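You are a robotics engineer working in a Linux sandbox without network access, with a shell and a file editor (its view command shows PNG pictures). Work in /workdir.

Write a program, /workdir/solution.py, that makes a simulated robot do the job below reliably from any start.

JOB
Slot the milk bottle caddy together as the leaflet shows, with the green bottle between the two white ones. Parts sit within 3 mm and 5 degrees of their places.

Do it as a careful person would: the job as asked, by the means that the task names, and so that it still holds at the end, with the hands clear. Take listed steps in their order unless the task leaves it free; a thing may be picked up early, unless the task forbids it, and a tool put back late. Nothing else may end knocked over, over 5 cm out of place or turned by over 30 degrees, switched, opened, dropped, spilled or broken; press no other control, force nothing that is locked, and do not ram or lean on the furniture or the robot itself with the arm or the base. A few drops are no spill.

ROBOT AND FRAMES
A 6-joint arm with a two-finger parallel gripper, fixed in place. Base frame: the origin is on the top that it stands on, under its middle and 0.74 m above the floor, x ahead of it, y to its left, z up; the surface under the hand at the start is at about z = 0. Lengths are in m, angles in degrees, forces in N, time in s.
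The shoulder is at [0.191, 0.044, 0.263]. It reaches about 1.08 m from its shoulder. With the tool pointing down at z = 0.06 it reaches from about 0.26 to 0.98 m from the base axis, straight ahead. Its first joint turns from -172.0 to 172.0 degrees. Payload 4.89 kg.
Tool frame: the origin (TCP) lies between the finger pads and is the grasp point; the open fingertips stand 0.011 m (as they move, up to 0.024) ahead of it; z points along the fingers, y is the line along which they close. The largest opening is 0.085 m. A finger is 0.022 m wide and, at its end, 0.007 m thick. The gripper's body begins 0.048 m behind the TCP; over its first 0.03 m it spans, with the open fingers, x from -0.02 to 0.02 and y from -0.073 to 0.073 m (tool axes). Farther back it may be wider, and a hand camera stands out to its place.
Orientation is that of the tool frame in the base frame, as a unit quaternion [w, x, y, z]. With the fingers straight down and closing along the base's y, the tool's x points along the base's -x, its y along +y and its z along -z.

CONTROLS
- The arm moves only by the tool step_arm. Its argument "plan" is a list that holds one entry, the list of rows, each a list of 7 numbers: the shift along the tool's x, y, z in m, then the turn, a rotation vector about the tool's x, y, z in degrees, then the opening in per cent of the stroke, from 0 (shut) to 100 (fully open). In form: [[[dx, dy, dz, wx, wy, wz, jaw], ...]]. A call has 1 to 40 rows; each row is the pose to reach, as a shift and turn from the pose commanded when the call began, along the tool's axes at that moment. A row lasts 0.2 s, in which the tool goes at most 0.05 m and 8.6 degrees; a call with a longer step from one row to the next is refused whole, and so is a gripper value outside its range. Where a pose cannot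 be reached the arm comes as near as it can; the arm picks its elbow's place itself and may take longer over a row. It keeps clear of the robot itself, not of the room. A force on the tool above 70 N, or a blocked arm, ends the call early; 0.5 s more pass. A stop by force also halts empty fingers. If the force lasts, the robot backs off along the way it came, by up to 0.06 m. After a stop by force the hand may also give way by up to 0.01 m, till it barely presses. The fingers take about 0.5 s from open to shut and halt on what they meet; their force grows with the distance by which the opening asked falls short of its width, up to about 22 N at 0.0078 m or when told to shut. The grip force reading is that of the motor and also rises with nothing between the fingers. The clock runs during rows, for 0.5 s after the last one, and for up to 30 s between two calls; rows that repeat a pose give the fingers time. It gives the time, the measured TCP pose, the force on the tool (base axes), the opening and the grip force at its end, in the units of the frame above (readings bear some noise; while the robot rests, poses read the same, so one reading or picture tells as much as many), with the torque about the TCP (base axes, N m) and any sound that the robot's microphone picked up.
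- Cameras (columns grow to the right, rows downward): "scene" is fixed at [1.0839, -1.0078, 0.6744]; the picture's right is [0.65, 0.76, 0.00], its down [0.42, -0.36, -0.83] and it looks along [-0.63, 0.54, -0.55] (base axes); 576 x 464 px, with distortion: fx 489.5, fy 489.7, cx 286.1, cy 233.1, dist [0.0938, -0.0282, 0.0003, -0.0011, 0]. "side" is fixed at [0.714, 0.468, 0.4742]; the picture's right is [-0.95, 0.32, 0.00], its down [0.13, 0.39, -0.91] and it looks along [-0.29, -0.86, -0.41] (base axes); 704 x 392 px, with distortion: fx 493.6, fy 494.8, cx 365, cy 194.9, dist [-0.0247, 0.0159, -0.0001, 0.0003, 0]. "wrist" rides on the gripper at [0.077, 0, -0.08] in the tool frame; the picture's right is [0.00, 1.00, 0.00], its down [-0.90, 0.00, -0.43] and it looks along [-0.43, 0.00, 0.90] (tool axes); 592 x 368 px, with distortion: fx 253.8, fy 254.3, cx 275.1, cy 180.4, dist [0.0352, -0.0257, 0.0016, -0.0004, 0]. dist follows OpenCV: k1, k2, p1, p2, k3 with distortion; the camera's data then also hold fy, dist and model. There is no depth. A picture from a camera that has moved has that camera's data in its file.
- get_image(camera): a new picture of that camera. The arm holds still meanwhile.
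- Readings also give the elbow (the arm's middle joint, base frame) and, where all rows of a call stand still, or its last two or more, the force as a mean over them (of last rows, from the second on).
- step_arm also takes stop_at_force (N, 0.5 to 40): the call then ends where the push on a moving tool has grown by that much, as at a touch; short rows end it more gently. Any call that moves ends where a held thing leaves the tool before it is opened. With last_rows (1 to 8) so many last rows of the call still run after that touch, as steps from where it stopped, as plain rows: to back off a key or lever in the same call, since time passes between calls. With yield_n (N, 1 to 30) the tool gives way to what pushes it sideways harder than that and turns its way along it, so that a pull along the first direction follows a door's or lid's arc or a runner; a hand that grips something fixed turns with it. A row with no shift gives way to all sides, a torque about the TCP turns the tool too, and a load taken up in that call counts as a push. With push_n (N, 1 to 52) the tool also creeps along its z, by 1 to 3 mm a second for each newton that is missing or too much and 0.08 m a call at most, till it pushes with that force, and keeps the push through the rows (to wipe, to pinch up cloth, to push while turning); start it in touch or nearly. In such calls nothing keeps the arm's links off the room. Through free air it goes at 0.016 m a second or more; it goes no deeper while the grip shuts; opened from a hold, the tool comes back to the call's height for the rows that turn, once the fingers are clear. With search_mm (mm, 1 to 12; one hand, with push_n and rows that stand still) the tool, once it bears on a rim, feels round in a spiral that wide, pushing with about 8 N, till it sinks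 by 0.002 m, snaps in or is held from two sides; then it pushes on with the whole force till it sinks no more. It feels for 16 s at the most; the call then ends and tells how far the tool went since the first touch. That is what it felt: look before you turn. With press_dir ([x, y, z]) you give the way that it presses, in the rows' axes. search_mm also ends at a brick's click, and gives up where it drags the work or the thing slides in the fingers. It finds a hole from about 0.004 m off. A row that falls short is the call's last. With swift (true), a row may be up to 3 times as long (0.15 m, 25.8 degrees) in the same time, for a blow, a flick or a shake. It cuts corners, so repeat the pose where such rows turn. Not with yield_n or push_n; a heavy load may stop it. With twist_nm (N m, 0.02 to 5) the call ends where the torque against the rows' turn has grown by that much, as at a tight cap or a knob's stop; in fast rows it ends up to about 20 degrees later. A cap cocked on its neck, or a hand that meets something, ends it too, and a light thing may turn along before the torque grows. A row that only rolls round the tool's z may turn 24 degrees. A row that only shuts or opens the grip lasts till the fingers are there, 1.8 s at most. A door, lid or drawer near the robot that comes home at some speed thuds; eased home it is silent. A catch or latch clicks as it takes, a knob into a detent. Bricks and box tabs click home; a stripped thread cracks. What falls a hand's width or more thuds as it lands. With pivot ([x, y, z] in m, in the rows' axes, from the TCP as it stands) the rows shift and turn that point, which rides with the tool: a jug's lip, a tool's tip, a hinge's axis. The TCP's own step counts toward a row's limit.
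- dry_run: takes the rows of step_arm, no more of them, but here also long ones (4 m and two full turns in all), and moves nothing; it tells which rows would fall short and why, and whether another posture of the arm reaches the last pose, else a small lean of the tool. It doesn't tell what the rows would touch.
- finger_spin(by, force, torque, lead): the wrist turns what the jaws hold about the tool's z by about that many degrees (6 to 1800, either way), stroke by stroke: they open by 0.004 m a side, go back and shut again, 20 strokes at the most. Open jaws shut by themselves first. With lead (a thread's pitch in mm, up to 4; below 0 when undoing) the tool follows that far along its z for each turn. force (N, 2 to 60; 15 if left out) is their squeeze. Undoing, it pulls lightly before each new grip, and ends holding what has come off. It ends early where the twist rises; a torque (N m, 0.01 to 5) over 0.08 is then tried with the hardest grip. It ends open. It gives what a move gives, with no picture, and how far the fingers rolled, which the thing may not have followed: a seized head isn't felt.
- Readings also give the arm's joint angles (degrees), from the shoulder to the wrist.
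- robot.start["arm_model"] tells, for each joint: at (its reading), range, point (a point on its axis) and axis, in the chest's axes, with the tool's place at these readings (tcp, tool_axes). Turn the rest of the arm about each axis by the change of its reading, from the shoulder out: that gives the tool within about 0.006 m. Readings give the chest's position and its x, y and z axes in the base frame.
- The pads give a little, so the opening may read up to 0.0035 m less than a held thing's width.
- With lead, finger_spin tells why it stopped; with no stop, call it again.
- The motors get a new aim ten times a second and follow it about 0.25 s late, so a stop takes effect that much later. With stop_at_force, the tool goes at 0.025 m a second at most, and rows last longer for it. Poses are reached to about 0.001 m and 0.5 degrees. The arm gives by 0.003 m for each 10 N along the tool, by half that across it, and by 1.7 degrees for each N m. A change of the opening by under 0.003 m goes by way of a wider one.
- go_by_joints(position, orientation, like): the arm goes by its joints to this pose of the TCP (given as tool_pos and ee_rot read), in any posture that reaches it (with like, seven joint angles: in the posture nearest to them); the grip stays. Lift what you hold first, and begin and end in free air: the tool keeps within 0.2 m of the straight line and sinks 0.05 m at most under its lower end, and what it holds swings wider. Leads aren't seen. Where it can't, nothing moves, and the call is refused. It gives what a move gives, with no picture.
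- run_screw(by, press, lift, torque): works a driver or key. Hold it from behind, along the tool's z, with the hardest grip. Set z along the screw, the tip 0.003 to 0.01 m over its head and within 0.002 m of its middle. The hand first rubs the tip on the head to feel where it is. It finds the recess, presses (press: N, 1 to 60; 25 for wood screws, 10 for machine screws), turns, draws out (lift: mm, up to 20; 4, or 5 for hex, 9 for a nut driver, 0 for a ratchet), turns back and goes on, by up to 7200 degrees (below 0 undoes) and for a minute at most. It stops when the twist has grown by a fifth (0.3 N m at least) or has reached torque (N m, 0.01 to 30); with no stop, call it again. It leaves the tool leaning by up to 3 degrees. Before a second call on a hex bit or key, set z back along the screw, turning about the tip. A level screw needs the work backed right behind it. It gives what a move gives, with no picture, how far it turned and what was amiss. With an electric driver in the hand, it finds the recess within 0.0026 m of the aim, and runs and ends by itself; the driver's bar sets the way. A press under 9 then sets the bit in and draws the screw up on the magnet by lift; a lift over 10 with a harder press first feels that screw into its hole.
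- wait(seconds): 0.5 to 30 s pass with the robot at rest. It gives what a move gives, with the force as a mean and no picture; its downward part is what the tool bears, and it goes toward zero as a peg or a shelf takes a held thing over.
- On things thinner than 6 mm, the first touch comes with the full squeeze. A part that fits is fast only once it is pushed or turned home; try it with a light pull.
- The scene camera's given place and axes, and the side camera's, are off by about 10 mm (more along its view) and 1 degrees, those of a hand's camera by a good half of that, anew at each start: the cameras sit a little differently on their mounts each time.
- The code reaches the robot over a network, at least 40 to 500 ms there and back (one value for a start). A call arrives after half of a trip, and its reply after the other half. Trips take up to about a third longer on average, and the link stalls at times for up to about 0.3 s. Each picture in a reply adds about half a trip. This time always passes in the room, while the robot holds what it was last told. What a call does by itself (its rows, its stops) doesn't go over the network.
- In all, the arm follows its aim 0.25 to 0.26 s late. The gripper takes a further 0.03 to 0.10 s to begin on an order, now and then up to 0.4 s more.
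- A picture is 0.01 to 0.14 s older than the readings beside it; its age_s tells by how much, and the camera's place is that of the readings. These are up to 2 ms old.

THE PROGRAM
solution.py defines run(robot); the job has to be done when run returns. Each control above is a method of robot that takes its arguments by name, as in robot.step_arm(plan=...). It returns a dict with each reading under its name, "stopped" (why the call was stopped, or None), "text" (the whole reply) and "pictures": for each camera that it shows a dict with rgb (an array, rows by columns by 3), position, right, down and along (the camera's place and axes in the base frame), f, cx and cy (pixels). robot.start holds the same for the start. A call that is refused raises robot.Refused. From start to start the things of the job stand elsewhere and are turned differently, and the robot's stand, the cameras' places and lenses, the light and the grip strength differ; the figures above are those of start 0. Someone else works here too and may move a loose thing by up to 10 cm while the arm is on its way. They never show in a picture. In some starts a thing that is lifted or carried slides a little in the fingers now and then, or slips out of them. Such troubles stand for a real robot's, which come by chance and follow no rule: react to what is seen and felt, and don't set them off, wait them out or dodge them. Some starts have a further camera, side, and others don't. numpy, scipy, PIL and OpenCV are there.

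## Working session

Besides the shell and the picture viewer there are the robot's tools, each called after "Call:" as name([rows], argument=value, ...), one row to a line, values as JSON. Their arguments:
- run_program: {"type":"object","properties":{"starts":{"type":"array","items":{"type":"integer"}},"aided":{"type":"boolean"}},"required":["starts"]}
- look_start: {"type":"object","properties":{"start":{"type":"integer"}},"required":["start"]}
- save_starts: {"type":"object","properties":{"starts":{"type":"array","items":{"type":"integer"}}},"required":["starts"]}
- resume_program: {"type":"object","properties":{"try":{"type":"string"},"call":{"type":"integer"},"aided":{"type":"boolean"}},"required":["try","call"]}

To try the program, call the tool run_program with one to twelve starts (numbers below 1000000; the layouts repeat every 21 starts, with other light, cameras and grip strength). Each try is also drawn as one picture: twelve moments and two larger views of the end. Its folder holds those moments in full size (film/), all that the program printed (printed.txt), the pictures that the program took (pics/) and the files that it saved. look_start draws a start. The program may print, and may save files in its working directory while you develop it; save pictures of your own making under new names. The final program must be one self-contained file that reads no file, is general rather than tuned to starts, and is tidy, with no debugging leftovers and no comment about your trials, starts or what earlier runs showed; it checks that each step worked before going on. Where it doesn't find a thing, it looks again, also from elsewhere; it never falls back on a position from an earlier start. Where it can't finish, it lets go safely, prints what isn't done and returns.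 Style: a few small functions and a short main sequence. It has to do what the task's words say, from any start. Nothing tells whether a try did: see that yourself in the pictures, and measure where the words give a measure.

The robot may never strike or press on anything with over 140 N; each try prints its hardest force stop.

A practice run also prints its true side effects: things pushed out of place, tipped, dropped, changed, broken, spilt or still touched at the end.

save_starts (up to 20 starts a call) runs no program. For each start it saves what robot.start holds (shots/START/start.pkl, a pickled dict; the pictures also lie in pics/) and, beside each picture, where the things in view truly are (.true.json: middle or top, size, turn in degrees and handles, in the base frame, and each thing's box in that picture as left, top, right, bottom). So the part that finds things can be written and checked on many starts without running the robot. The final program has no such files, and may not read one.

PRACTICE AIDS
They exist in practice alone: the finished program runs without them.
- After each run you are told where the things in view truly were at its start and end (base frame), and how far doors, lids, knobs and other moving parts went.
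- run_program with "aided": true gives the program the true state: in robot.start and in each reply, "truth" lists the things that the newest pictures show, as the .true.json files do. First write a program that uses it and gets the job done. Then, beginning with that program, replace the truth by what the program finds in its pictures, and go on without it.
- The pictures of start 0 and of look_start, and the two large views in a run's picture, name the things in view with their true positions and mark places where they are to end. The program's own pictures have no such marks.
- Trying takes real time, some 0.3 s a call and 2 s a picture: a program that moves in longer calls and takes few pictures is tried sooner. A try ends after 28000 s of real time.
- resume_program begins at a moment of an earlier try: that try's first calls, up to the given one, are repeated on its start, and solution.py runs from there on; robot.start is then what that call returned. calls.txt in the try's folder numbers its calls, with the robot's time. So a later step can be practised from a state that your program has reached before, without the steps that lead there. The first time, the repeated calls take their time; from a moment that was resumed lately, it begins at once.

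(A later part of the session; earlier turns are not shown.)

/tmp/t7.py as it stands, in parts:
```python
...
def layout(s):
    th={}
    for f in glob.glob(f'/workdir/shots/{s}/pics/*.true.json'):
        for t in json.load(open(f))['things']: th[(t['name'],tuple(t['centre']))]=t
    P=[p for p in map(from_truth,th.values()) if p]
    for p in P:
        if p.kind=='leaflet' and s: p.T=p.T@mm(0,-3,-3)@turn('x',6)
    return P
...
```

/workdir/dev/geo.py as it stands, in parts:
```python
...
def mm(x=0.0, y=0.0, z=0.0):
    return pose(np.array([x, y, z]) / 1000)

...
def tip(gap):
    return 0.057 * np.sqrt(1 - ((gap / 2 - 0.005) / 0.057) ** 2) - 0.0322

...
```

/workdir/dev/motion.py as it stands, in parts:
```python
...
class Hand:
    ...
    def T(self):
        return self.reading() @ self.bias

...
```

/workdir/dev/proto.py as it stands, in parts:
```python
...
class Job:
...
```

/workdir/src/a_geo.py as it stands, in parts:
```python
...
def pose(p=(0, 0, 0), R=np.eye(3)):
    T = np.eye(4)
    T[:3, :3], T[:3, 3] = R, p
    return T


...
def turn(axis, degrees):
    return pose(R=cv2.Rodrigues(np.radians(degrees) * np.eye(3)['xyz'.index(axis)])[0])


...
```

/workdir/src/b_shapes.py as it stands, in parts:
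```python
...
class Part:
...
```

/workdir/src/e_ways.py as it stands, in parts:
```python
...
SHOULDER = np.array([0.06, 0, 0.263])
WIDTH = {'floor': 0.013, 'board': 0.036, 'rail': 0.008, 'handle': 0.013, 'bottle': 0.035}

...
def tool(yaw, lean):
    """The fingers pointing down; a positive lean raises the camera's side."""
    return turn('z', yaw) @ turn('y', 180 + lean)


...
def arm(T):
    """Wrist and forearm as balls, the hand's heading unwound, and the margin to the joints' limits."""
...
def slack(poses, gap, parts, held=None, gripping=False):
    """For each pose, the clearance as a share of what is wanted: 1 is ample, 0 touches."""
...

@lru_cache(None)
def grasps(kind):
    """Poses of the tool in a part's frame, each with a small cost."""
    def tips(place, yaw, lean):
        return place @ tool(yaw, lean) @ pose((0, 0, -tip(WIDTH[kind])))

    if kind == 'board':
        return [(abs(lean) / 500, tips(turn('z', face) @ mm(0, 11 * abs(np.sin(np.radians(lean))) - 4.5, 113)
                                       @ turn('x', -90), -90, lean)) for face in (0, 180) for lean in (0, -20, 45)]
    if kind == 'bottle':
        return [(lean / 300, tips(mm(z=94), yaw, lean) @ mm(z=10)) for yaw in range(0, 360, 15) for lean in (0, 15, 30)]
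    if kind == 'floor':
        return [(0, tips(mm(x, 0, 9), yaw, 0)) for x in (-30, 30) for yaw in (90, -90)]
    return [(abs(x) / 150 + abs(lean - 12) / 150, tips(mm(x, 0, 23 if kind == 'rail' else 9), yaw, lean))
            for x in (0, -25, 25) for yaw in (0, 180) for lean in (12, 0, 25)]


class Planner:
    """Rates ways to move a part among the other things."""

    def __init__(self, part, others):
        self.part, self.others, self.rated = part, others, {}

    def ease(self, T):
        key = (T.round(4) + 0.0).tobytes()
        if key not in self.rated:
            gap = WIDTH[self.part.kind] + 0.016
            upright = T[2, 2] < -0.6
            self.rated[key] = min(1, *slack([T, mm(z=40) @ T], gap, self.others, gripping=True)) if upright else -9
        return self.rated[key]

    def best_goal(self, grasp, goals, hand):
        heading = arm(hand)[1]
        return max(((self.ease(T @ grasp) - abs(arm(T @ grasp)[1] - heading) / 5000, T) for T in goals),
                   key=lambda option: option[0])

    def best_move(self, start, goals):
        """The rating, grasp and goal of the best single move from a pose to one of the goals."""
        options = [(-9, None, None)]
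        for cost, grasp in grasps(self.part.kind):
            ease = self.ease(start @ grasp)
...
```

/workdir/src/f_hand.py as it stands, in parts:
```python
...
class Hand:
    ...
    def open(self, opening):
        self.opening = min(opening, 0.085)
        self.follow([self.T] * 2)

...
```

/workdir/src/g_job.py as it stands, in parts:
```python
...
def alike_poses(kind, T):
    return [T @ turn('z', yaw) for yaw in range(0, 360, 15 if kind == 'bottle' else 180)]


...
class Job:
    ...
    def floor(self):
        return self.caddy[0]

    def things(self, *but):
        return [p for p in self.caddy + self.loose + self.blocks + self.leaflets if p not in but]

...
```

```bash
cd /workdir; cat src/g_job.py; cat dev/lab.py dev/rec.py; cat /tmp/t7.py
```

```text
# ---------------------------------------------------------------- the job

# The leaflet's steps after the floor: the part, its colour and its seats on the floor.
STEPS = [('board', 'walnut', [mm(x, 0, 6) @ turn('z', 90) for x in (-99, 99)]),
         ('rail', 'white', [mm(0, y, 30) for y in (-33.5, 33.5)]),
         ('bottle', 'white', [mm(x, 0, 6) for x in (-60, 60)]),
         ('bottle', 'green', [mm(z=6)]),
         ('handle', 'oak', [mm(z=127)])]
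# For each kind (mm): how far over its seat it is carried and lined up, and how high it may stay when in.
Entry = namedtuple('Entry', 'hover lined_up seated points')
ENTRY = {'board': Entry(40, 15, 4, [(-25, 0, 0), (25, 0, 0)]), 'rail': Entry(85, 44, 6, [(-99, 0, 0), (99, 0, 0)]),
         'bottle': Entry(85, 17, 5, [(0, 0, 0)]), 'handle': Entry(50, 29, 4, [(-99, 0, 0), (99, 0, 0)])}
NUDGES = [(0, 0), (0, 0), (1.3, 0), (-1.3, 0), (0, 1.3), (0, -1.3), (2.5, 0), (-2.5, 0), (0, 2.5), (0, -2.5)]
# Points on the table, with the yaw, lean and distance from which the survey looks at them.
SURVEY = [((0.34, -0.78, 0), 35, 0, 0.42), ((0.44, -0.68, 0), 35, 0, 0.42), ((0.2, -0.62, 0), 0, 30, 0.5),
          ((0.41, -0.48, 0), 0, 0, 0.42), ((0.2, -0.42, 0), 0, 30, 0.5), ((0.31, -0.28, 0), 0, 0, 0.42),
          ((0.42, -0.16, 0), 0, 0, 0.42), ((0.34, -0.02, 0), 0, 0, 0.42)]
FLAT_SPREAD = (4, 4, 0.3, 0.03, 0.03, 2)


def alike_poses(kind, T):
    return [T @ turn('z', yaw) for yaw in range(0, 360, 15 if kind == 'bottle' else 180)]


def misfit(part, T):
    """How far (m) a part's farthest point is from where it would be in a pose, or in one just like it."""
    X = part_balls(part.kind)[:, :3]
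    return min(length(apply(part.T, X) - apply(U, X)).max() for U in alike_poses(part.kind, T))


class Job:
    def __init__(self, robot):
        self.hand = Hand(robot)
        self.caddy, self.loose, self.blocks, self.views = [], [], [], []
        self.leaflets = [Part('leaflet', mm(280, y, 0) @ turn('z', 90) @ turn('x', -30)) for y in (-400, -700)]
        self.held = self.grasp = None

    @property
    def floor(self):
        return self.caddy[0]

    def things(self, *but):
        return [p for p in self.caddy + self.loose + self.blocks + self.leaflets if p not in but]

    def carried(self):
        """The held part in the tool's frame."""
        return self.held and self.held.at(inv(self.grasp))

    def check_grip(self):
        if self.held:
            self.held.T = self.hand.T @ inv(self.grasp)
            if not self.hand.grips(self.held.kind):
                raise Trouble(f'the {self.held.kind} slipped out of the fingers')

    def move(self, T, step=0.015):
        self.hand.move(T, step)
        self.check_grip()

    def go(self, T):
        for corner in route(self.hand.T, T, self.hand.gap, self.things(self.held), self.carried()):
            self.move(corner, 0.03)

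    def look(self):
        view = self.hand.look()
        self.check_grip()
        view.held = [self.held.at(self.held.T)] if self.held else []
        return view

    def look_from(self, poses):
        """A view from the first of these poses that has room."""
        ease = slack(poses, self.hand.gap, self.things(self.held), self.carried())
        self.go(poses[np.minimum(ease, 1).argmax()])
        return self.look()

    def look_around(self, place, yaws, distance):
        """Views of a place from several sides; with something in the hand, from several spots."""
        views = []
        for yaw in yaws:
            if self.held:
                poses = [pose(place + (0, 0, up), self.hand.T[:3, :3]) @ mm(-40, yaw * 1.5) for up in (0.22, 0.28)]
            else:
                poses = [sight(place, yaw + aside, lean, distance + farther) for farther in (0, 0.06)
                         for aside in (0, 20, -20, 45, -45) for lean in (20, 5, -15)]
            views.append(self.look_from(poses))
        return views

    # ---- finding everything

    def scan(self):
        if self.hand.T[2, 3] < 0.3:
            self.go(self.hand.T + mm(z=320) - mm(z=self.hand.T[2, 3] * 1000))
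        stations = SURVEY if self.hand.T[1, 3] < -0.4 else SURVEY[::-1]
        self.views = [self.look_from([sight(*station)]) for station in stations]

    def note_leaflet(self, views):
        leaflet = find_leaflet(views)
        if leaflet:
            self.leaflets = [leaflet]

    def measure_camera(self):
        """Finds the floor and measures the camera's place on it. False if the views do not agree."""
        self.scan()
        self.hand.white = table_colour(self.views)
        for view in self.views:
            view.adjust(self.hand.fix, self.hand.white)
        self.note_leaflet(self.views)
        guessed = resting(self.views, 'floor', 'walnut')
        self.caddy = confirmed(guessed, self.views, self.leaflets, (6, 6, 12, 0.1, 0.1, 2))[:1]
        if not self.caddy:
            return False
        self.floor.T[2, 3] = 0
        near = self.look_around(self.floor.T[:3, 3] + (0, 0, 0.02), (60, -20, -100, -190), 0.25)
        self.views += near
        self.hand.fix = calibrate(self.floor, self.views, self.leaflets, self.hand.fix, self.hand.white)
        self.note_leaflet(self.views)
        return min(agreement([trace(view, self.floor, self.leaflets, 2)]) for view in near) > SEEN

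    def survey(self):
        if not any(self.measure_camera() for _ in range(3)):
            raise Stuck("the caddy's floor was not found")
        for kind, colour, seats in STEPS:
            self.loose += confirmed(resting(self.views, kind, colour), self.views, self.things())[:len(seats)]
        self.blocks = [Part('blocks', p.T) for p in self.loose if p.kind == 'rail']

    def search(self, part, hints=()):
        """Finds a part that is not where it was thought to be: close by, else on the whole table."""
        x, y, _ = part.middle
        others = self.things(part, self.held, *(self.caddy if part is self.floor else []))
        for area in ((x - 0.2, x + 0.2, y - 0.2, y + 0.2), TABLE):
            if area is TABLE and not self.held:
                self.scan()
                views = self.views
            else:
                views = self.look_around(np.array([x, y, 0.03]), (60, 0, -60), 0.33)
            guessed = resting(views, part.kind, part.colour, area, rests=2, supports=(2, 18))
            found = confirmed([part.at(T) for T in hints] + guessed, views, others, (5, 5, 6, 5, 5, 3))
            if found:
                return found[0].T
        raise Stuck(f'a {part.colour} {part.kind} was not found')

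    def shift_caddy(self, motion):
        for part in self.caddy:
            part.T = motion @ part.T

    def refit_caddy(self, views, spread=FLAT_SPREAD):
        frame = [p for p in self.caddy if p.colour == 'walnut']
        motion, score = fit(frame, views, self.things(self.held, *frame), spread)
        if score > SEEN:
            self.shift_caddy(motion)
        return score > SEEN

    def refit(self, part, views, spread):
        motion, score = fit([part], views, self.things(part), spread)
        if score > SEEN:
            part.T = motion @ part.T
        return score > SEEN

    def refit_held(self, view, spread):
        """Measures how the part sits between the pads, where it can slide and swing."""
        closing = self.hand.T[:3, 1]
        level = unit(np.cross(closing, (0, 0, 1)))
        frame = pose(apply(self.hand.T, np.array([0, 0, 0.015])), np.array([level, closing, np.cross(level, closing)]).T)
        view = copy(view)
        view.held = []
        motion, score = fit([self.held], [view], self.things(self.held), spread, frame, reach=16)
        if score > SEEN:
            self.held.T = motion @ self.held.T
            self.grasp = inv(self.held.T) @ self.hand.T

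    def look_aside(self, part, hover):
        """A view from beside the hover pose, where most of a part shows past the hand and what it holds."""
        lens = self.hand.look() if not self.views else self.views[-1]
        across, ahead = hover[:3, 1], np.cross(hover[:3, 1], (0, 0, 1))

        def shown(T):
            camera = T @ MOUNT @ self.hand.fix
            X = apply(part.T, visible_edges(part, camera[:3, 3])[0])
            u = lens.project(X, camera)
            blocking = self.things(part, self.held) + ([self.held.at(T @ inv(self.grasp))] if self.held else [])
            hidden = np.any([p.hides(X, camera[:3, 3], 0) for p in blocking], axis=0)
            return (lens.shows(u) & (u[:, 1] < 200) & ~hidden).sum() / length(camera[:3, 3] - part.middle) ** 0.5

        poses = [pose((a * across + b * ahead + (0, 0, up)) / 1000) @ hover
                 for a in (-110, -60, 60, 110) for b in (-70, 0, 70) for up in (20, 70)]
        return self.look_from(sorted(poses, key=shown, reverse=True))

    # ---- moving one part

    def stages(self, part):
        """Places to lay a board down, on the floor, to take it with another grip."""
        poses = [mm(x, 0, 24) @ turn('z', yaw) @ FLAT @ mm(z=-55) for x in (0, -50, 50) for yaw in range(0, 360, 30)]
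        clear = self.things(part, self.floor)
        return [S for S in poses if part.kind == 'board' and room(part.at(self.floor.T @ S).balls, clear).min() > 0.015]

    def plan(self, part, seats):
        """The grasp for a part, and the poses on the floor where that grasp may take it."""
        planner = Planner(part, self.things(part))
        seats = [S for seat in seats for S in alike_poses(part.kind, seat)]
        goals = [self.floor.T @ S for S in seats]
        rating, grasp, _ = planner.best_move(part.T, goals)
        options = [(rating, grasp, seats)]
        for S in self.stages(part) if rating < 0.6 else []:
            first, grasp, _ = planner.best_move(part.T, [self.floor.T @ S])
            second = planner.best_move(self.floor.T @ S, goals)[0]
            options.append((first + second - 1.2 - length(S[:2, 3] + 0.055 * S[:2, 2]), grasp, [S]))
        rating, grasp, goals = max(options, key=lambda option: option[0])
        if rating < 0:
            raise Stuck(f'the hand has no room to take the {part.colour} {part.kind}')
        return grasp, goals

    def pick(self, part, grasp):
        hand = self.hand
        hand.open(WIDTH[part.kind] + 0.016)
        hover = mm(z=45) @ part.T @ grasp
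        views = [self.look_aside(part, hover), self.look_from([hover])]
        spread = (3, 3, 2, 1, 1, 0.01 if part.kind == 'bottle' else 2)
        if not self.refit(part, views, spread) or agreement([trace(views[1], part, self.things(part), 2)]) < 0.7 * SEEN:
            raise Trouble(f'the {part.kind} is not where it was')
        T = part.T @ grasp
        hand.settle(mm(z=22) @ T, np.array([(0, 0, 0.02)]))
        hand.feel(T, 4)
        if hand.T[2, 3] - T[2, 3] > 0.005:
            raise Trouble(f'the fingers met something beside the {part.kind}')
        hand.open(0)
        if not hand.grips(part.kind):
            raise Trouble(f'the fingers missed the {part.kind}')
        # Closing centres the part between the pads.
        taken = inv(part.T) @ hand.T
        offset = inv(taken) @ grasp
        self.held, self.grasp, self.taken_from = part, taken @ twist([0, offset[1, 3], 0, rotvec(offset)[0], 0, rotvec(offset)[2]]), part.T
        self.refit_held(self.look(), (1.5, 0.3, 0.3, 0.2, 0.3, 0.3))

    def hover_over(self, goals, height):
        """Carries the held part over the best of these poses on the floor, and checks where the floor is."""
        for _ in range(3):
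            planner = Planner(self.held, self.things(self.held))
            rating, T = planner.best_goal(self.grasp, [self.floor.T @ S for S in goals], self.hand.T)
            if rating < 0:
                break
            goal, hover = inv(self.floor.T) @ T, mm(z=height) @ T @ self.grasp
            views = [self.look_aside(self.floor, hover), self.look_from([hover])]
            self.refit_held(views[1], self.slide())
            if self.refit_caddy(views):
                return goal
            found = self.search(self.floor)
            self.shift_caddy(min(alike_poses('floor', found), key=lambda T: length(rotvec(inv(T) @ self.floor.T)))
                             @ inv(self.floor.T))
        raise Trouble(f'the {self.held.kind} cannot be brought over its place')

    def slide(self):
        return {'board': (3, 0.4, 3, 0.5, 5, 0.5), 'bottle': (2, 0.4, 3, 1, 3, 0.01)}.get(
            self.held.kind, (1.5, 0.3, 3, 0.3, 1, 0.3))

    def lower(self, goal, entry):
        """Lines the held part up and lowers it; where it lands on a rim, tries again a little aside."""
        hand, part = self.hand, self.held
        for nudge in NUDGES:
            self.move(mm(z=entry.lined_up) @ self.floor.T @ goal @ self.grasp, 0.008)
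            view = self.look()
            self.refit_held(view, self.slide())
            self.refit_caddy([view], np.divide(FLAT_SPREAD, 4))
            T = self.floor.T @ mm(*nudge) @ goal @ self.grasp
            hand.settle(mm(z=entry.lined_up) @ T, apply(inv(self.grasp), np.divide(entry.points, 1000)))
            hand.feel(mm(z=-4) @ T, 8)
            self.check_grip()
            if hand.T[2, 3] - T[2, 3] < entry.seated / 1000:
                return
            self.move(mm(z=entry.lined_up) @ T + pose(np.r_[(hand.T - T)[:2, 3], 0]) - np.eye(4), 0.005)
        raise Trouble(f'the {part.kind} does not go in')

    def release(self):
        """Lets go and rises clear of the part."""
        part, self.held = self.held, None
        self.hand.open(min(self.hand.gap, WIDTH[part.kind]) + 0.012)
        self.hand.move(mm(z=45) @ self.hand.T, 0.008)

    def place(self, part, goals):
        lying = abs(goals[0][2, 2]) < 0.5
        entry = Entry(35, 9, 4, [(0, 0, 55)]) if lying else ENTRY[part.kind]
        self.move(mm(z=30) @ self.hand.T, 0.008)
        goal = self.hover_over(goals, entry.hover)
        self.lower(goal, entry)
        part.T = self.floor.T @ goal
        self.release()
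        if not lying:
            views = [self.look(), self.look_aside(part, self.hand.T)]
            self.refit_caddy(views)
            part.T = self.floor.T @ goal
            if not self.refit(part, views, (1.5, 1.5, 6, 2, 2, 0.01 if part.kind == 'bottle' else 1)):
                raise Trouble(f'the {part.kind} is not seen in its seat')

    def let_go(self):
        """Frees the hand: what it still holds goes back to where it came from."""
        if self.held and self.hand.grips(self.held.kind):
            T = self.taken_from @ self.grasp
            self.go(mm(z=30) @ T)
            self.hand.feel(mm(z=-4) @ T, 5)
            self.release()
        elif self.held:
            self.release()
        else:
            self.hand.open(max(self.hand.gap + 0.008, self.hand.opening))
            self.hand.move(mm(z=30) @ self.hand.T, 0.008)

    def assemble(self, kind, colour, seats):
        """Puts one part into one of the seats, and returns the seats that are left."""
        parts = [p for p in self.loose if (p.kind, p.colour) == (kind, colour)]
        if not parts:
            parts = [Part(kind, self.floor.T, colour)]
            parts[0].T = self.search(parts[0])
            self.loose += parts
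        part = min(parts, key=lambda p: length(p.middle - self.floor.middle))
        for _ in range(10):
            for seat in seats:
                if misfit(part, self.floor.T @ seat) < 0.0028:
                    part.T = self.floor.T @ seat
                    self.loose.remove(part)
                    self.caddy.append(part)
                    return [S for S in seats if S is not seat]
            before = part.T
            try:
                grasp, goals = self.plan(part, seats)
                self.pick(part, grasp)
                self.place(part, goals)
            except Trouble as why:
                print(f'Trying again: {why}.')
                self.let_go()
                part.T = self.search(part, [before] + [self.floor.T @ S for S in seats])
        raise Stuck(f'the {colour} {kind} did not go into its seat')


def run(robot):
    job = Job(robot)
    job.survey()
    for kind, colour, seats in STEPS:
        while seats:
            seats = job.assemble(kind, colour, seats)
    job.hand.move(mm(z=60) @ job.hand.T)
    print('The caddy is together.')
import sys,pickle,glob,time,os
for f in sorted(glob.glob('/workdir/src/[a-y]_*.py')): exec(compile(open(f).read(),f,'exec'))
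np.set_printoptions(precision=2,suppress=True,linewidth=200)
def from_truth(t):
    n=t['name']; c=np.array(t['centre']); Y=turn('z',t['yaw'])
    if n=='caddy floor': return Part('floor',pose(c)@Y@mm(z=-9),'walnut')
    if n=='caddy end board':
        if t['tilt']>45: return Part('board',pose(c)@Y@turn('z',180)@turn('x',90)@mm(z=-73),'walnut')
        return Part('board',pose(c)@Y@mm(z=-73),'walnut')
    if n=='caddy side rail': return Part('rail',pose(c)@Y@mm(z=-20),'white')
    if n=='caddy handle': return Part('handle',pose(c)@Y@mm(z=-11),'oak')
    if 'bottle' in n: return Part('bottle',pose(c)@mm(z=-50),n.split()[0])
    if n=='caddy leaflet': return Part('leaflet',pose([c[0],c[1],0.001+(t['tilt']>0)*0.01])@Y@mm(y=-96)@turn('x',-36))
def load(run):
    L=pickle.load(open(f'/workdir/runs/{run}/log.pkl','rb')); V=[]; gap=0.085; seen={}
    for i,(n,kw,r) in enumerate(L):
        if not isinstance(r,dict): continue
        gap=r.get('finger_gap',gap)
        if n=='get_image':
            p=dict(r['pictures']['wrist']); p['rgb']=cv2.imdecode(p['rgb'],1)
            v=View(p,gap,np.eye(4)); v.call=i; v.truth=r.get('truth',[]); V.append(v)
        if len(V)<=8:
            for t in r.get('truth',[]): seen.setdefault((t['name'],tuple(np.round(t['centre'],2))),t)
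    return V,[p for p in map(from_truth,seen.values()) if p]
def draw(v,parts,others=(),k=2,mask=True):
    im=cv2.resize(np.clip(v.rgb*170,0,255).astype(np.uint8)[...,::-1],None,fx=k,fy=k,interpolation=cv2.INTER_CUBIC)
    if mask:
        c,_=cv2.findContours(cv2.resize((1-v.clear).astype(np.uint8),None,fx=k,fy=k),cv2.RETR_LIST,cv2.CHAIN_APPROX_SIMPLE); cv2.drawContours(im,c,-1,(255,0,0),1)
    for p in parts:
        if p.kind not in EDGES:
            for b in BOXES[p.kind]:
                X=np.array([b[:3]+b[3:6]*np.array(s) for s in [(-1,0,-1),(1,0,-1),(1,0,1),(-1,0,1),(-1,0,-1)]]); X=np.vstack([np.linspace(a,c,60) for a,c in zip(X,X[1:])])
                for u in v.project(apply(p.T,X)):
                    if np.abs(u).max()<2000: cv2.circle(im,tuple(((u+.5)*k-.5).round().astype(int).tolist()),1,(255,0,255),-1)
            continue
        t=trace(v,p,[q for q in list(parts)+list(others) if q is not p],2)
        if t:
            s=(t.weights*np.exp(-.5*(t.offsets/.8)**2)).max(1)
            for u,a in zip(t.pixels,s): cv2.circle(im,tuple((((u+.5)*k-.5)*16).round().astype(int).tolist()),14,(0,255,0) if a>.3 else (0,0,255),-1,cv2.LINE_AA,4)
    cv2.putText(im,str(getattr(v,'call','')),(5,20),0,.7,(0,255,255),2)
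    return im
def sheet(ims,cols,f='/tmp/m1.png'):
    ims=list(ims)
    while len(ims)%cols: ims.append(ims[0]*0)
    cv2.imwrite(f,np.vstack([np.hstack(ims[i:i+cols]) for i in range(0,len(ims),cols)]))
STARTS=[0,1,3,4,5,6,8,9,12,14,15,19]

class Recorder:
    def __init__(s, robot):
        s.r, s.start, s.Refused, s.log = robot, robot.start, robot.Refused, [('start', {}, robot.start)]
    def __getattr__(s, name):
        def call(**kw):
            r = getattr(s.r, name)(**kw)
            s.log.append((name, kw, r))
            return r
        return call
    def save(s):
        import pickle, cv2
        out = []
        for n, kw, r in s.log:
            r = dict(r)
            r['pictures'] = {c: dict(p, rgb=cv2.imencode('.png', p['rgb'])[1]) for c, p in r.get('pictures', {}).items()}
            out.append((n, kw, r))
        pickle.dump(out, open('log.pkl', 'wb'))
exec(open('/workdir/dev/lab.py').read())
import json
class R: start={'ee_rot':[0,0,1,0],'tool_pos':[.4,-.4,.3],'finger_gap':.085}
def layout(s):
    th={}
    for f in glob.glob(f'/workdir/shots/{s}/pics/*.true.json'):
        for t in json.load(open(f))['things']: th[(t['name'],tuple(t['centre']))]=t
    P=[p for p in map(from_truth,th.values()) if p]
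    for p in P:
        if p.kind=='leaflet' and s: p.T=p.T@mm(0,-3,-3)@turn('x',6)
    return P
if __name__=='__main__':
  for s in eval(sys.argv[1]):
    P=layout(s); j=Job(R); j.caddy=[p for p in P if p.kind=='floor']; j.leaflets=[p for p in P if p.kind=='leaflet']; j.loose=[p for p in P if p.kind not in('floor','leaflet')]
    j.blocks=[Part('blocks',p.T) for p in j.loose if p.kind=='rail']; H=sight(*SURVEY[3]); out=[]; t0=time.time()
    def go(T,gap,held=None,part=None):
        global H
        try: w=route(H,T,gap,j.things(part),held); m=min(slack(between(a,b,.015,4),gap,j.things(part),held).min() for a,b in zip([H]+w,w))
        except Trouble: w=[]; m=-9
        H=T; return f'{m:.1f}/{len(w)}'
    try:
      for kind,col,seats in STEPS:
        while seats:
            part=min([p for p in j.loose if (p.kind,p.colour)==(kind,col)],key=lambda p:length(p.middle-j.floor.middle))
            while True:
                G,goals=j.plan(part,seats); pl=Planner(part,j.things(part)); a=pl.ease(part.T@G); b,T=pl.best_goal(G,[j.floor.T@S for S in goals],part.T@G)
                r1=go(mm(z=45)@part.T@G,WIDTH[kind]+.016); H=mm(z=30)@part.T@G
                ly=abs(T[2,2])<.5
                r2=go(mm(z=35 if ly else ENTRY[kind].hover)@T@G,WIDTH[kind],part.at(inv(G)),part); H=mm(z=45)@T@G; part.T=T
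                out.append(f'{kind[:2]}{"~" if ly else ""} {a:.1f},{b:.1f} [{r1} {r2}]')
                if not ly: break
            seat=min(seats,key=lambda S:misfit(part,j.floor.T@S)); seats=[S for S in seats if S is not seat]; j.loose.remove(part); j.caddy.append(part)
    except (Stuck,ValueError) as e: out.append(str(e))
    print(s,len(P),round(time.time()-t0),' | '.join(out))
```

```bash
cd /workdir; export OMP_NUM_THREADS=1; (python3 /tmp/t7.py "[5,6,8,0,1,2,3,4,7,9]" > /tmp/o1 2>&1 &) ; python3 /tmp/t7.py "[10,11,12,13,14,15,16,17,18,19,20]" > /tmp/o2 2>&1; sleep 5; cat /tmp/o1 /tmp/o2; ls shots
```

```text
5 10 4 bo~ 1.0,1.0 [1.9/1 1.7/2] | bo 1.0,1.0 [1.4/1 1.3/2] | the hand has no room to take the walnut board
6 10 3 bo~ 1.0,1.0 [2.6/1 1.7/1] | bo 1.0,1.0 [2.4/1 1.3/2] | the hand has no room to take the walnut board
8 10 4 bo~ 1.0,1.0 [2.6/1 1.3/2] | bo 1.0,1.0 [2.3/1 1.3/2] | the hand has no room to take the walnut board
0 10 29 bo~ 0.9,1.0 [1.6/1 1.5/2] | bo 1.0,1.0 [1.7/1 1.3/2] | bo 0.8,1.0 [0.8/3 0.8/2] | ra 1.0,1.0 [1.2/2 0.8/1] | ra 1.0,1.0 [1.7/1 0.8/2] | bo 1.0,1.0 [1.6/1 0.5/1] | bo 1.0,1.0 [1.2/1 0.5/2] | bo 1.0,1.0 [1.3/1 1.1/1] | ha 1.0,1.0 [1.5/1 0.9/2]
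1 10 29 bo~ 1.0,1.0 [2.4/1 1.7/1] | bo 1.0,1.0 [2.5/1 1.3/2] | bo~ 1.0,1.0 [1.2/2 1.3/2] | bo 1.0,1.0 [1.0/1 1.0/2] | ra 1.0,1.0 [1.0/2 0.8/1] | ra 1.0,1.0 [1.6/1 0.8/2] | bo 1.0,1.0 [1.0/2 0.5/2] | bo 1.0,1.0 [1.1/1 0.5/2] | bo 1.0,1.0 [1.1/2 1.1/2] | ha 1.0,1.0 [1.1/1 1.3/2]
2 0 0 min() iterable argument is empty
3 9 19 bo 1.0,1.0 [2.3/1 1.0/2] | bo 1.0,1.0 [0.9/2 1.4/2] | ra 1.0,1.0 [1.2/2 0.8/2] | ra 1.0,1.0 [0.9/2 0.8/1] | bo 1.0,1.0 [1.7/1 0.5/2] | bo 1.0,1.0 [1.8/1 0.5/2] | bo 1.0,1.0 [1.1/1 1.1/1] | ha 1.0,1.0 [1.2/1 1.0/1]
4 10 25 bo~ 1.0,1.0 [1.7/1 1.4/1] | bo 1.0,1.0 [1.1/1 1.0/2] | bo~ 1.0,1.0 [1.6/2 1.9/1] | bo 1.0,1.0 [2.6/1 1.3/2] | ra 1.0,1.0 [1.2/2 0.8/1] | ra 1.0,1.0 [1.7/1 0.8/2] | bo 1.0,1.0 [1.6/1 0.5/1] | bo 1.0,1.0 [1.2/1 0.5/2] | bo 1.0,1.0 [1.0/1 1.0/1] | ha 1.0,1.0 [0.9/1 0.8/1]
7 10 34 bo~ 1.0,1.0 [2.6/1 1.4/1] | bo 1.0,1.0 [2.5/1 1.3/2] | bo~ 1.0,1.0 [1.3/2 2.1/2] | bo 1.0,1.0 [2.5/1 1.3/2] | ra 1.0,1.0 [1.2/2 0.8/2] | ra 1.0,1.0 [1.9/2 0.8/2] | bo 1.0,1.0 [1.7/1 0.5/2] | bo 1.0,1.0 [1.1/2 0.5/2] | bo 1.0,1.0 [1.0/1 1.0/2] | ha 1.0,1.0 [1.7/2 1.7/2]
9 9 21 bo 1.0,1.0 [2.4/1 1.3/2] | bo 1.0,1.0 [1.5/2 1.1/2] | ra 1.0,1.0 [0.6/1 0.8/2] | ra 1.0,1.0 [1.7/1 0.8/1] | bo 1.0,1.0 [1.2/2 0.5/2] | bo 1.0,1.0 [1.6/1 0.5/2] | bo 1.0,1.0 [1.3/1 1.2/2] | ha 1.0,1.0 [1.2/1 0.7/1]
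10 9 23 bo 1.0,1.0 [2.4/1 1.2/2] | bo 1.0,1.0 [1.3/2 0.8/2] | ra 1.0,1.0 [1.2/2 0.8/3] | ra 1.0,1.0 [1.3/2 0.8/2] | bo 1.0,1.0 [1.7/1 0.5/2] | bo 1.0,1.0 [1.0/2 0.5/1] | bo 1.0,1.0 [1.3/1 0.9/2] | ha 1.0,1.0 [1.0/2 1.7/2]
11 10 33 bo~ 1.0,1.0 [2.6/1 1.5/1] | bo 1.0,1.0 [2.5/1 1.3/2] | bo~ 1.0,1.0 [1.6/2 1.3/2] | bo 1.0,1.0 [2.5/1 1.3/2] | ra 1.0,1.0 [1.2/2 0.8/2] | ra 1.0,1.0 [1.9/2 0.8/2] | bo 1.0,1.0 [1.2/1 0.5/3] | bo 1.0,1.0 [1.0/2 0.5/2] | bo 1.0,1.0 [1.1/2 1.1/2] | ha 1.0,1.0 [1.0/2 1.1/2]
12 10 32 bo~ 1.0,1.0 [2.6/1 1.6/1] | bo 1.0,1.0 [2.5/1 1.3/2] | bo~ 1.0,1.0 [1.4/2 0.7/2] | bo 1.0,1.0 [2.5/1 1.3/2] | ra 1.0,1.0 [1.0/2 0.8/3] | ra 1.0,1.0 [1.6/2 0.8/2] | bo 1.0,1.0 [1.3/1 0.5/2] | bo 1.0,1.0 [1.0/2 0.5/1] | bo 1.0,1.0 [1.0/1 1.0/2] | ha 1.0,1.0 [0.9/1 1.0/2]
13 9 22 bo 1.0,1.0 [2.4/1 1.0/2] | bo 1.0,1.0 [1.5/2 1.0/2] | ra 1.0,1.0 [0.9/2 0.8/2] | ra 1.0,1.0 [0.9/2 0.8/2] | bo 1.0,1.0 [1.7/1 0.5/1] | bo 1.0,1.0 [1.4/1 0.5/2] | bo 1.0,1.0 [1.0/2 0.8/1] | ha 1.0,1.0 [1.0/2 1.4/2]
14 10 29 bo~ 1.0,1.0 [1.7/1 1.5/1] | bo 1.0,1.0 [2.5/1 1.3/2] | bo~ 1.0,1.0 [1.6/2 1.0/2] | bo 1.0,1.0 [2.5/1 1.3/2] | ra 1.0,1.0 [1.2/2 0.8/1] | ra 1.0,1.0 [1.6/1 0.8/2] | bo 1.0,1.0 [1.5/1 0.5/2] | bo 1.0,1.0 [1.6/1 0.5/3] | bo 1.0,1.0 [0.8/2 1.1/2] | ha 1.0,1.0 [1.2/2 1.6/2]
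15 10 22 bo~ 1.0,1.0 [1.7/1 1.6/1] | bo 1.0,1.0 [2.5/1 1.3/2] | bo~ 1.0,1.0 [1.1/2 1.0/1] | bo 1.0,1.0 [2.2/1 1.3/2] | ra 1.0,1.0 [1.2/2 0.8/2] | ra 1.0,1.0 [1.7/1 0.8/1] | bo 1.0,1.0 [1.7/1 0.5/2] | bo 1.0,1.0 [1.7/1 0.5/1] | bo 1.0,1.0 [1.3/1 1.1/1] | ha 1.0,1.0 [0.8/1 1.2/2]
16 10 26 bo~ 1.0,1.0 [2.6/1 1.0/1] | bo 1.0,1.0 [2.5/1 1.3/2] | bo~ 1.0,1.0 [1.5/2 1.7/2] | bo 1.0,1.0 [2.5/1 1.3/2] | ra 1.0,1.0 [1.2/2 0.8/1] | ra 1.0,1.0 [1.7/1 0.8/2] | bo 1.0,1.0 [1.2/1 0.5/2] | bo 1.0,1.0 [1.2/1 0.5/2] | bo 1.0,1.0 [1.1/1 0.9/1] | ha 1.0,1.0 [1.2/1 0.8/1]
17 10 30 bo~ 1.0,1.0 [2.6/1 1.5/1] | bo 1.0,1.0 [1.6/1 1.3/2] | bo~ 1.0,1.0 [1.6/2 1.8/1] | bo 1.0,1.0 [1.6/1 1.3/2] | ra 1.0,1.0 [0.7/1 0.8/1] | ra 1.0,1.0 [1.2/1 0.8/2] | bo 1.0,1.0 [1.6/1 0.5/2] | bo 1.0,1.0 [1.5/1 0.5/3] | bo 1.0,1.0 [1.1/2 1.0/2] | ha 1.0,1.0 [1.0/2 1.7/2]
18 10 25 bo~ 1.0,1.0 [1.9/1 1.8/1] | bo 1.0,1.0 [2.5/1 1.1/2] | bo~ 1.0,1.0 [1.1/2 1.1/1] | bo 1.0,1.0 [2.5/1 1.3/2] | ra 1.0,1.0 [1.1/2 0.8/1] | ra 1.0,1.0 [1.7/1 0.8/2] | bo 1.0,1.0 [1.8/1 0.5/2] | bo 1.0,1.0 [0.9/2 0.5/1] | bo 1.0,1.0 [1.1/1 1.1/2] | ha 1.0,1.0 [1.0/1 1.4/2]
19 9 18 bo 1.0,1.0 [2.5/1 0.9/2] | bo 0.9,1.0 [1.0/2 1.0/2] | ra 1.0,1.0 [1.2/2 0.8/2] | ra 1.0,1.0 [1.6/1 0.8/1] | bo 1.0,1.0 [1.7/1 0.5/2] | bo 1.0,1.0 [1.6/1 0.5/1] | bo 1.0,1.0 [1.0/1 1.0/1] | ha 1.0,1.0 [1.1/1 0.9/2]
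20 0 0 min() iterable argument is empty
0
1
10
11
12
13
14
15
16
17
18
19
3
4
5
6
7
8
9
```

View /workdir/start0/pics/000_scene.png

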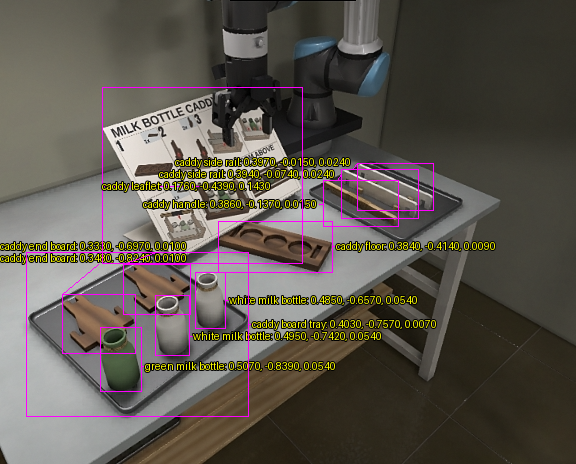

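```bash
cd /workdir; export OMP_NUM_THREADS=1; cat > /tmp/t8.py <<'E'
import sys
exec(open('/tmp/t7.py').read().split("if __name__")[0])
for s in [5,6,8]:
    P=layout(s); j=Job(R); j.caddy=[p for p in P if p.kind=='floor']; j.leaflets=[p for p in P if p.kind=='leaflet']; j.loose=[p for p in P if p.kind not in('floor','leaflet')]
    j.blocks=[Part('blocks',p.T) for p in j.loose if p.kind=='rail']
    print('start',s)
    for p in P: print('  ',p.kind,p.colour,p.T[:3,3].round(3), np.degrees(np.arctan2(p.T[1,0],p.T[0,0])).round(0), p.T[:3,2].round(2))
    for part in [p for p in P if p.kind=='board']:
        pl=Planner(part,j.things(part))
        print(' pick',[round(pl.ease(part.T@g),2) for c,g in grasps('board')])
    for seat in STEPS[0][2]:
        for S in alike_poses('board',seat):
            print(' seat',S[0,3],[round(pl.ease(j.floor.T@S@g),2) for c,g in grasps('board')])
E
python3 /tmp/t8.py
```

```text
start 5
   floor walnut [ 0.4  -0.45  0.  ] -15.0 [0. 0. 1.]
   board walnut [ 0.43 -0.87  0.01] -85.0 [-1.   -0.09  0.  ]
   rail white [ 0.41 -0.14  0.  ] 179.0 [0. 0. 1.]
   board walnut [ 0.42 -0.74  0.01] -85.0 [-1.   -0.09  0.  ]
   rail white [ 0.41 -0.07  0.  ] 179.0 [0. 0. 1.]
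   handle oak [ 0.36 -0.29  0.  ] 5.0 [0. 0. 1.]
   bottle white [ 0.45 -0.6   0.  ] 0.0 [0. 0. 1.]
   bottle green [ 0.52 -0.88  0.  ] 0.0 [0. 0. 1.]
   bottle white [ 0.52 -0.74  0.  ] 0.0 [0. 0. 1.]
   leaflet None [ 0.14 -0.47  0.  ] 103.0 [-0.49 -0.11  0.87]
 pick [np.float64(0.17), np.float64(-1.31), np.float64(-1.07), -9, -9, -9]
 pick [1, 1, np.float64(-1.11), -9, -9, -9]
 seat -0.099 [-9, -9, np.float64(0.91), -9, -9, 1]
 seat -0.099 [-9, -9, 1, -9, -9, np.float64(0.91)]
 seat 0.099 [-9, -9, 1, -9, -9, 1]
 seat 0.099 [-9, -9, 1, -9, -9, 1]
start 6
   floor walnut [ 0.32 -0.44  0.  ] -111.0 [0. 0. 1.]
   board walnut [ 0.38 -0.89  0.01] -89.0 [-1.   -0.02  0.  ]
   rail white [ 0.33 -0.11  0.  ] 170.0 [0. 0. 1.]
   board walnut [ 0.38 -0.77  0.01] -89.0 [-1.   -0.02  0.  ]
   rail white [ 0.34 -0.05  0.  ] 170.0 [0. 0. 1.]
   handle oak [ 0.32 -0.17  0.  ] 170.0 [0. 0. 1.]
   bottle white [ 0.46 -0.74  0.  ] 0.0 [0. 0. 1.]
   bottle green [ 0.47 -0.91  0.  ] 0.0 [0. 0. 1.]
   bottle white [ 0.49 -0.81  0.  ] 0.0 [0. 0. 1.]
   leaflet None [ 0.1  -0.44  0.  ] 92.0 [-0.5  -0.02  0.87]
 pick [np.float64(0.03), np.float64(-1.53), np.float64(-0.47), -9, -9, -9]
 pick [1, 1, np.float64(-0.99), -9, -9, -9]
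 seat -0.099 [-9, -9, 1, -9, -9, 1]
 seat -0.099 [-9, -9, 1, -9, -9, 1]
 seat 0.099 [-9, -9, 1, -9, -9, np.float64(0.97)]
 seat 0.099 [-9, -9, np.float64(0.97), -9, -9, 1]
start 8
   floor walnut [ 0.27 -0.41  0.  ] -88.0 [0. 0. 1.]
   board walnut [ 0.35 -0.83  0.01] -90.0 [-1.  0.  0.]
   rail white [ 0.38 -0.09  0.  ] 178.0 [0. 0. 1.]
   board walnut [ 0.35 -0.7   0.01] -90.0 [-1.  0.  0.]
   rail white [ 0.38 -0.03  0.  ] 178.0 [0. 0. 1.]
   handle oak [0.4  0.03 0.  ] 179.0 [0. 0. 1.]
   bottle white [ 0.38 -0.57  0.  ] 0.0 [0. 0. 1.]
   bottle green [ 0.45 -0.77  0.  ] 0.0 [0. 0. 1.]
   bottle white [ 0.45 -0.66  0.  ] 0.0 [0. 0. 1.]
   leaflet None [ 0.13 -0.48  0.  ] 102.0 [-0.49 -0.1   0.87]
 pick [np.float64(0.52), 1, np.float64(-0.93), -9, -9, -9]
 pick [np.float64(0.84), 1, np.float64(-2.8), -9, -9, -9]
 seat -0.099 [-9, -9, np.float64(-0.65), -9, -9, np.float64(-0.26)]
 seat -0.099 [-9, -9, np.float64(-0.26), -9, -9, np.float64(-0.65)]
 seat 0.099 [-9, -9, 1, -9, -9, np.float64(-0.38)]
 seat 0.099 [-9, -9, np.float64(-0.38), -9, -9, 1]
```

```bash
cd /workdir; ls shots/5/pics; python3 - <<'E'
import cv2,numpy as np
ims=[cv2.imread(f'/workdir/shots/{s}/pics/000_scene.png') for s in (5,6,8,0)]
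ims=[cv2.resize(i,(640,480)) for i in ims]
cv2.imwrite('/tmp/m1.png',np.vstack([np.hstack(ims[:2]),np.hstack(ims[2:])]))
E
```

```text
000_scene.json
000_scene.png
000_scene.true.json
000_side.json
000_side.png
000_side.true.json
000_wrist.json
000_wrist.png
000_wrist.true.json
```

View /tmp/m1.png

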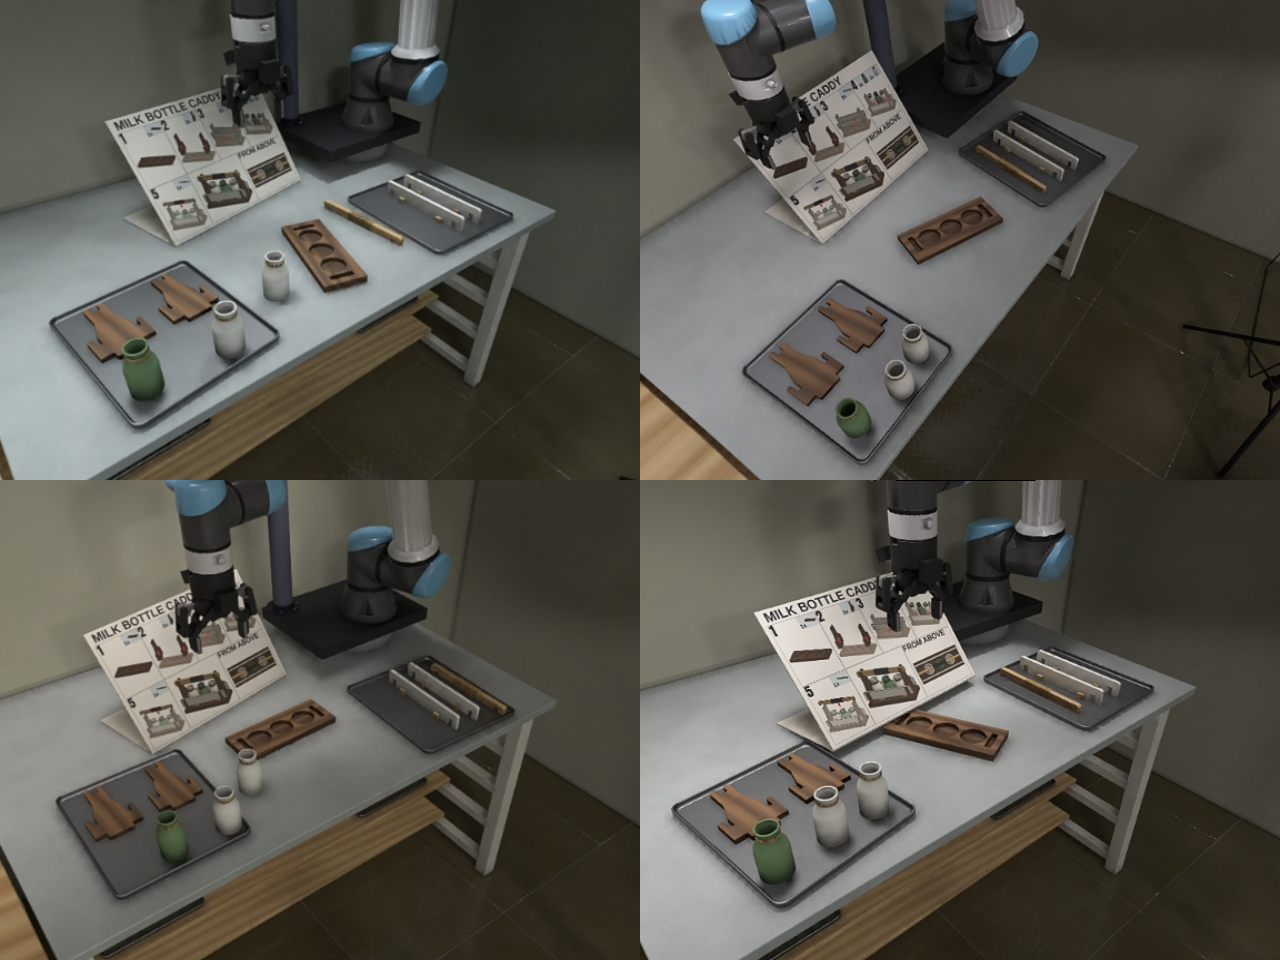

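```bash
cd /workdir; python3 - <<'E'
import re
s=open('src/e_ways.py').read()
i=s.index('@lru_cache(None)\ndef grasps')
s=s[:i]+'''@lru_cache(None)
def grasps(kind):
    """Poses of the tool in a part's frame, each with a small cost."""
    def tips(place, yaw, lean):
        return place @ tool(yaw, lean) @ pose((0, 0, -tip(WIDTH[kind])))

    if kind == 'board':
        return [(abs(lean) / 500, tips(turn('z', face) @ mm(0, y, 113) @ turn('x', -90), -90, lean)) for face in (0, 180)
                for lean, y in ((0, -4.5), (-20, -0.7), (15, -1.6), (45, 3.3), (90, 0))]
    if kind == 'bottle':
        return [(lean / 150, tips(mm(z=104), yaw, lean)) for yaw in range(0, 360, 15) for lean in (0, 15, 30)]
    if kind == 'floor':
        return [(0, tips(mm(x, 0, 9), yaw, 0)) for x in (-30, 30) for yaw in (90, -90)]
    return [(abs(x) / 75 + abs(lean - 12) / 75, tips(mm(x, 0, 23 if kind == 'rail' else 9), yaw, lean))
            for x in (0, -25, 25) for yaw in (0, 180) for lean in (12, 0, 25)]


class Planner:
    """Rates ways to move a part among the other things."""

    def __init__(self, part, others):
        self.part, self.others, self.rated = part, others, {}

    def strain(self, T):
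        """0 where the hand has ample room at this pose of the tool and over it; infinite where it has none."""
        key = (T.round(4) + 0.0).tobytes()
        if key not in self.rated:
            gap = WIDTH[self.part.kind] + 0.016
            ease = slack([T, mm(z=40) @ T], gap, self.others, gripping=True).min() if T[2, 2] < -0.6 else 0
            self.rated[key] = max(0, 1 / ease - 1) if ease > 0.05 else np.inf
        return self.rated[key]

    def best_goal(self, grasp, goals, hand):
        """The cost and pose of the best goal for the part in this grasp, from this pose of the hand."""
        costs = [self.strain(T @ grasp) + abs(arm(T @ grasp)[1] - arm(hand)[1]) / 2000 for T in goals]
        return min(costs), goals[np.argmin(costs)]

    def way(self, goals, stages):
        """The cost of the best way to a goal, its first grasp, and its first stage if it has one."""
        costs, holds = zip(*grasps(self.part.kind))
        poses = [self.part.T] + goals + [T for _, T in stages]
        strain = np.array([[self.strain(T @ grasp) for grasp in holds] for T in poses])
        moves = strain[:, None] + strain + costs + 1
        extra = [0] * (1 + len(goals)) + [cost for cost, _ in stages]
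        total, before = dijkstra(moves.min(-1) + extra, indices=0, return_predecessors=True)
        first = last = 1 + total[1:1 + len(goals)].argmin()
        while before[first] > 0:
            first = before[first]
        return Way(total[last], holds[moves[0, first].argmin()], poses[first] if first > len(goals) else None)
'''
s=s.replace("WIDTH = {'floor'","Way = namedtuple('Way', 'cost grasp stage')\nWIDTH = {'floor'")
open('src/e_ways.py','w').write(s)
E
python3 - <<'E'
exec(open('/workdir/dev/lab.py').read())
print([g[1][:3,3] for g in grasps('bottle')[:3]], tip(.035))
E
grep -n "bottle" dev/proto.py | head -20
```

```text
[array([-0.  ,  0.  ,  0.13]), array([0.01, 0.  , 0.13]), array([0.01, 0.  , 0.12])] 0.023412498595189915
10:    if 'bottle' in n: return Part('bottle',pose(c)@mm(z=-50),n.split()[0])
32:            if part.kind!='bottle' and q.T[:3,0]@part.T[:3,0]<0: q.T=q.T@turn('z',180)
42:        up = 0.045 if part.kind!='bottle' else 0.04
45:        if part.kind != 'bottle': s.update(part)
100:    def bottle(s, part, x):
103:            G = bottle_grasp(lean)
125:        for p in P('bottle'): j.bottle(p, 0 if p.colour=='green' else xs.pop())
```

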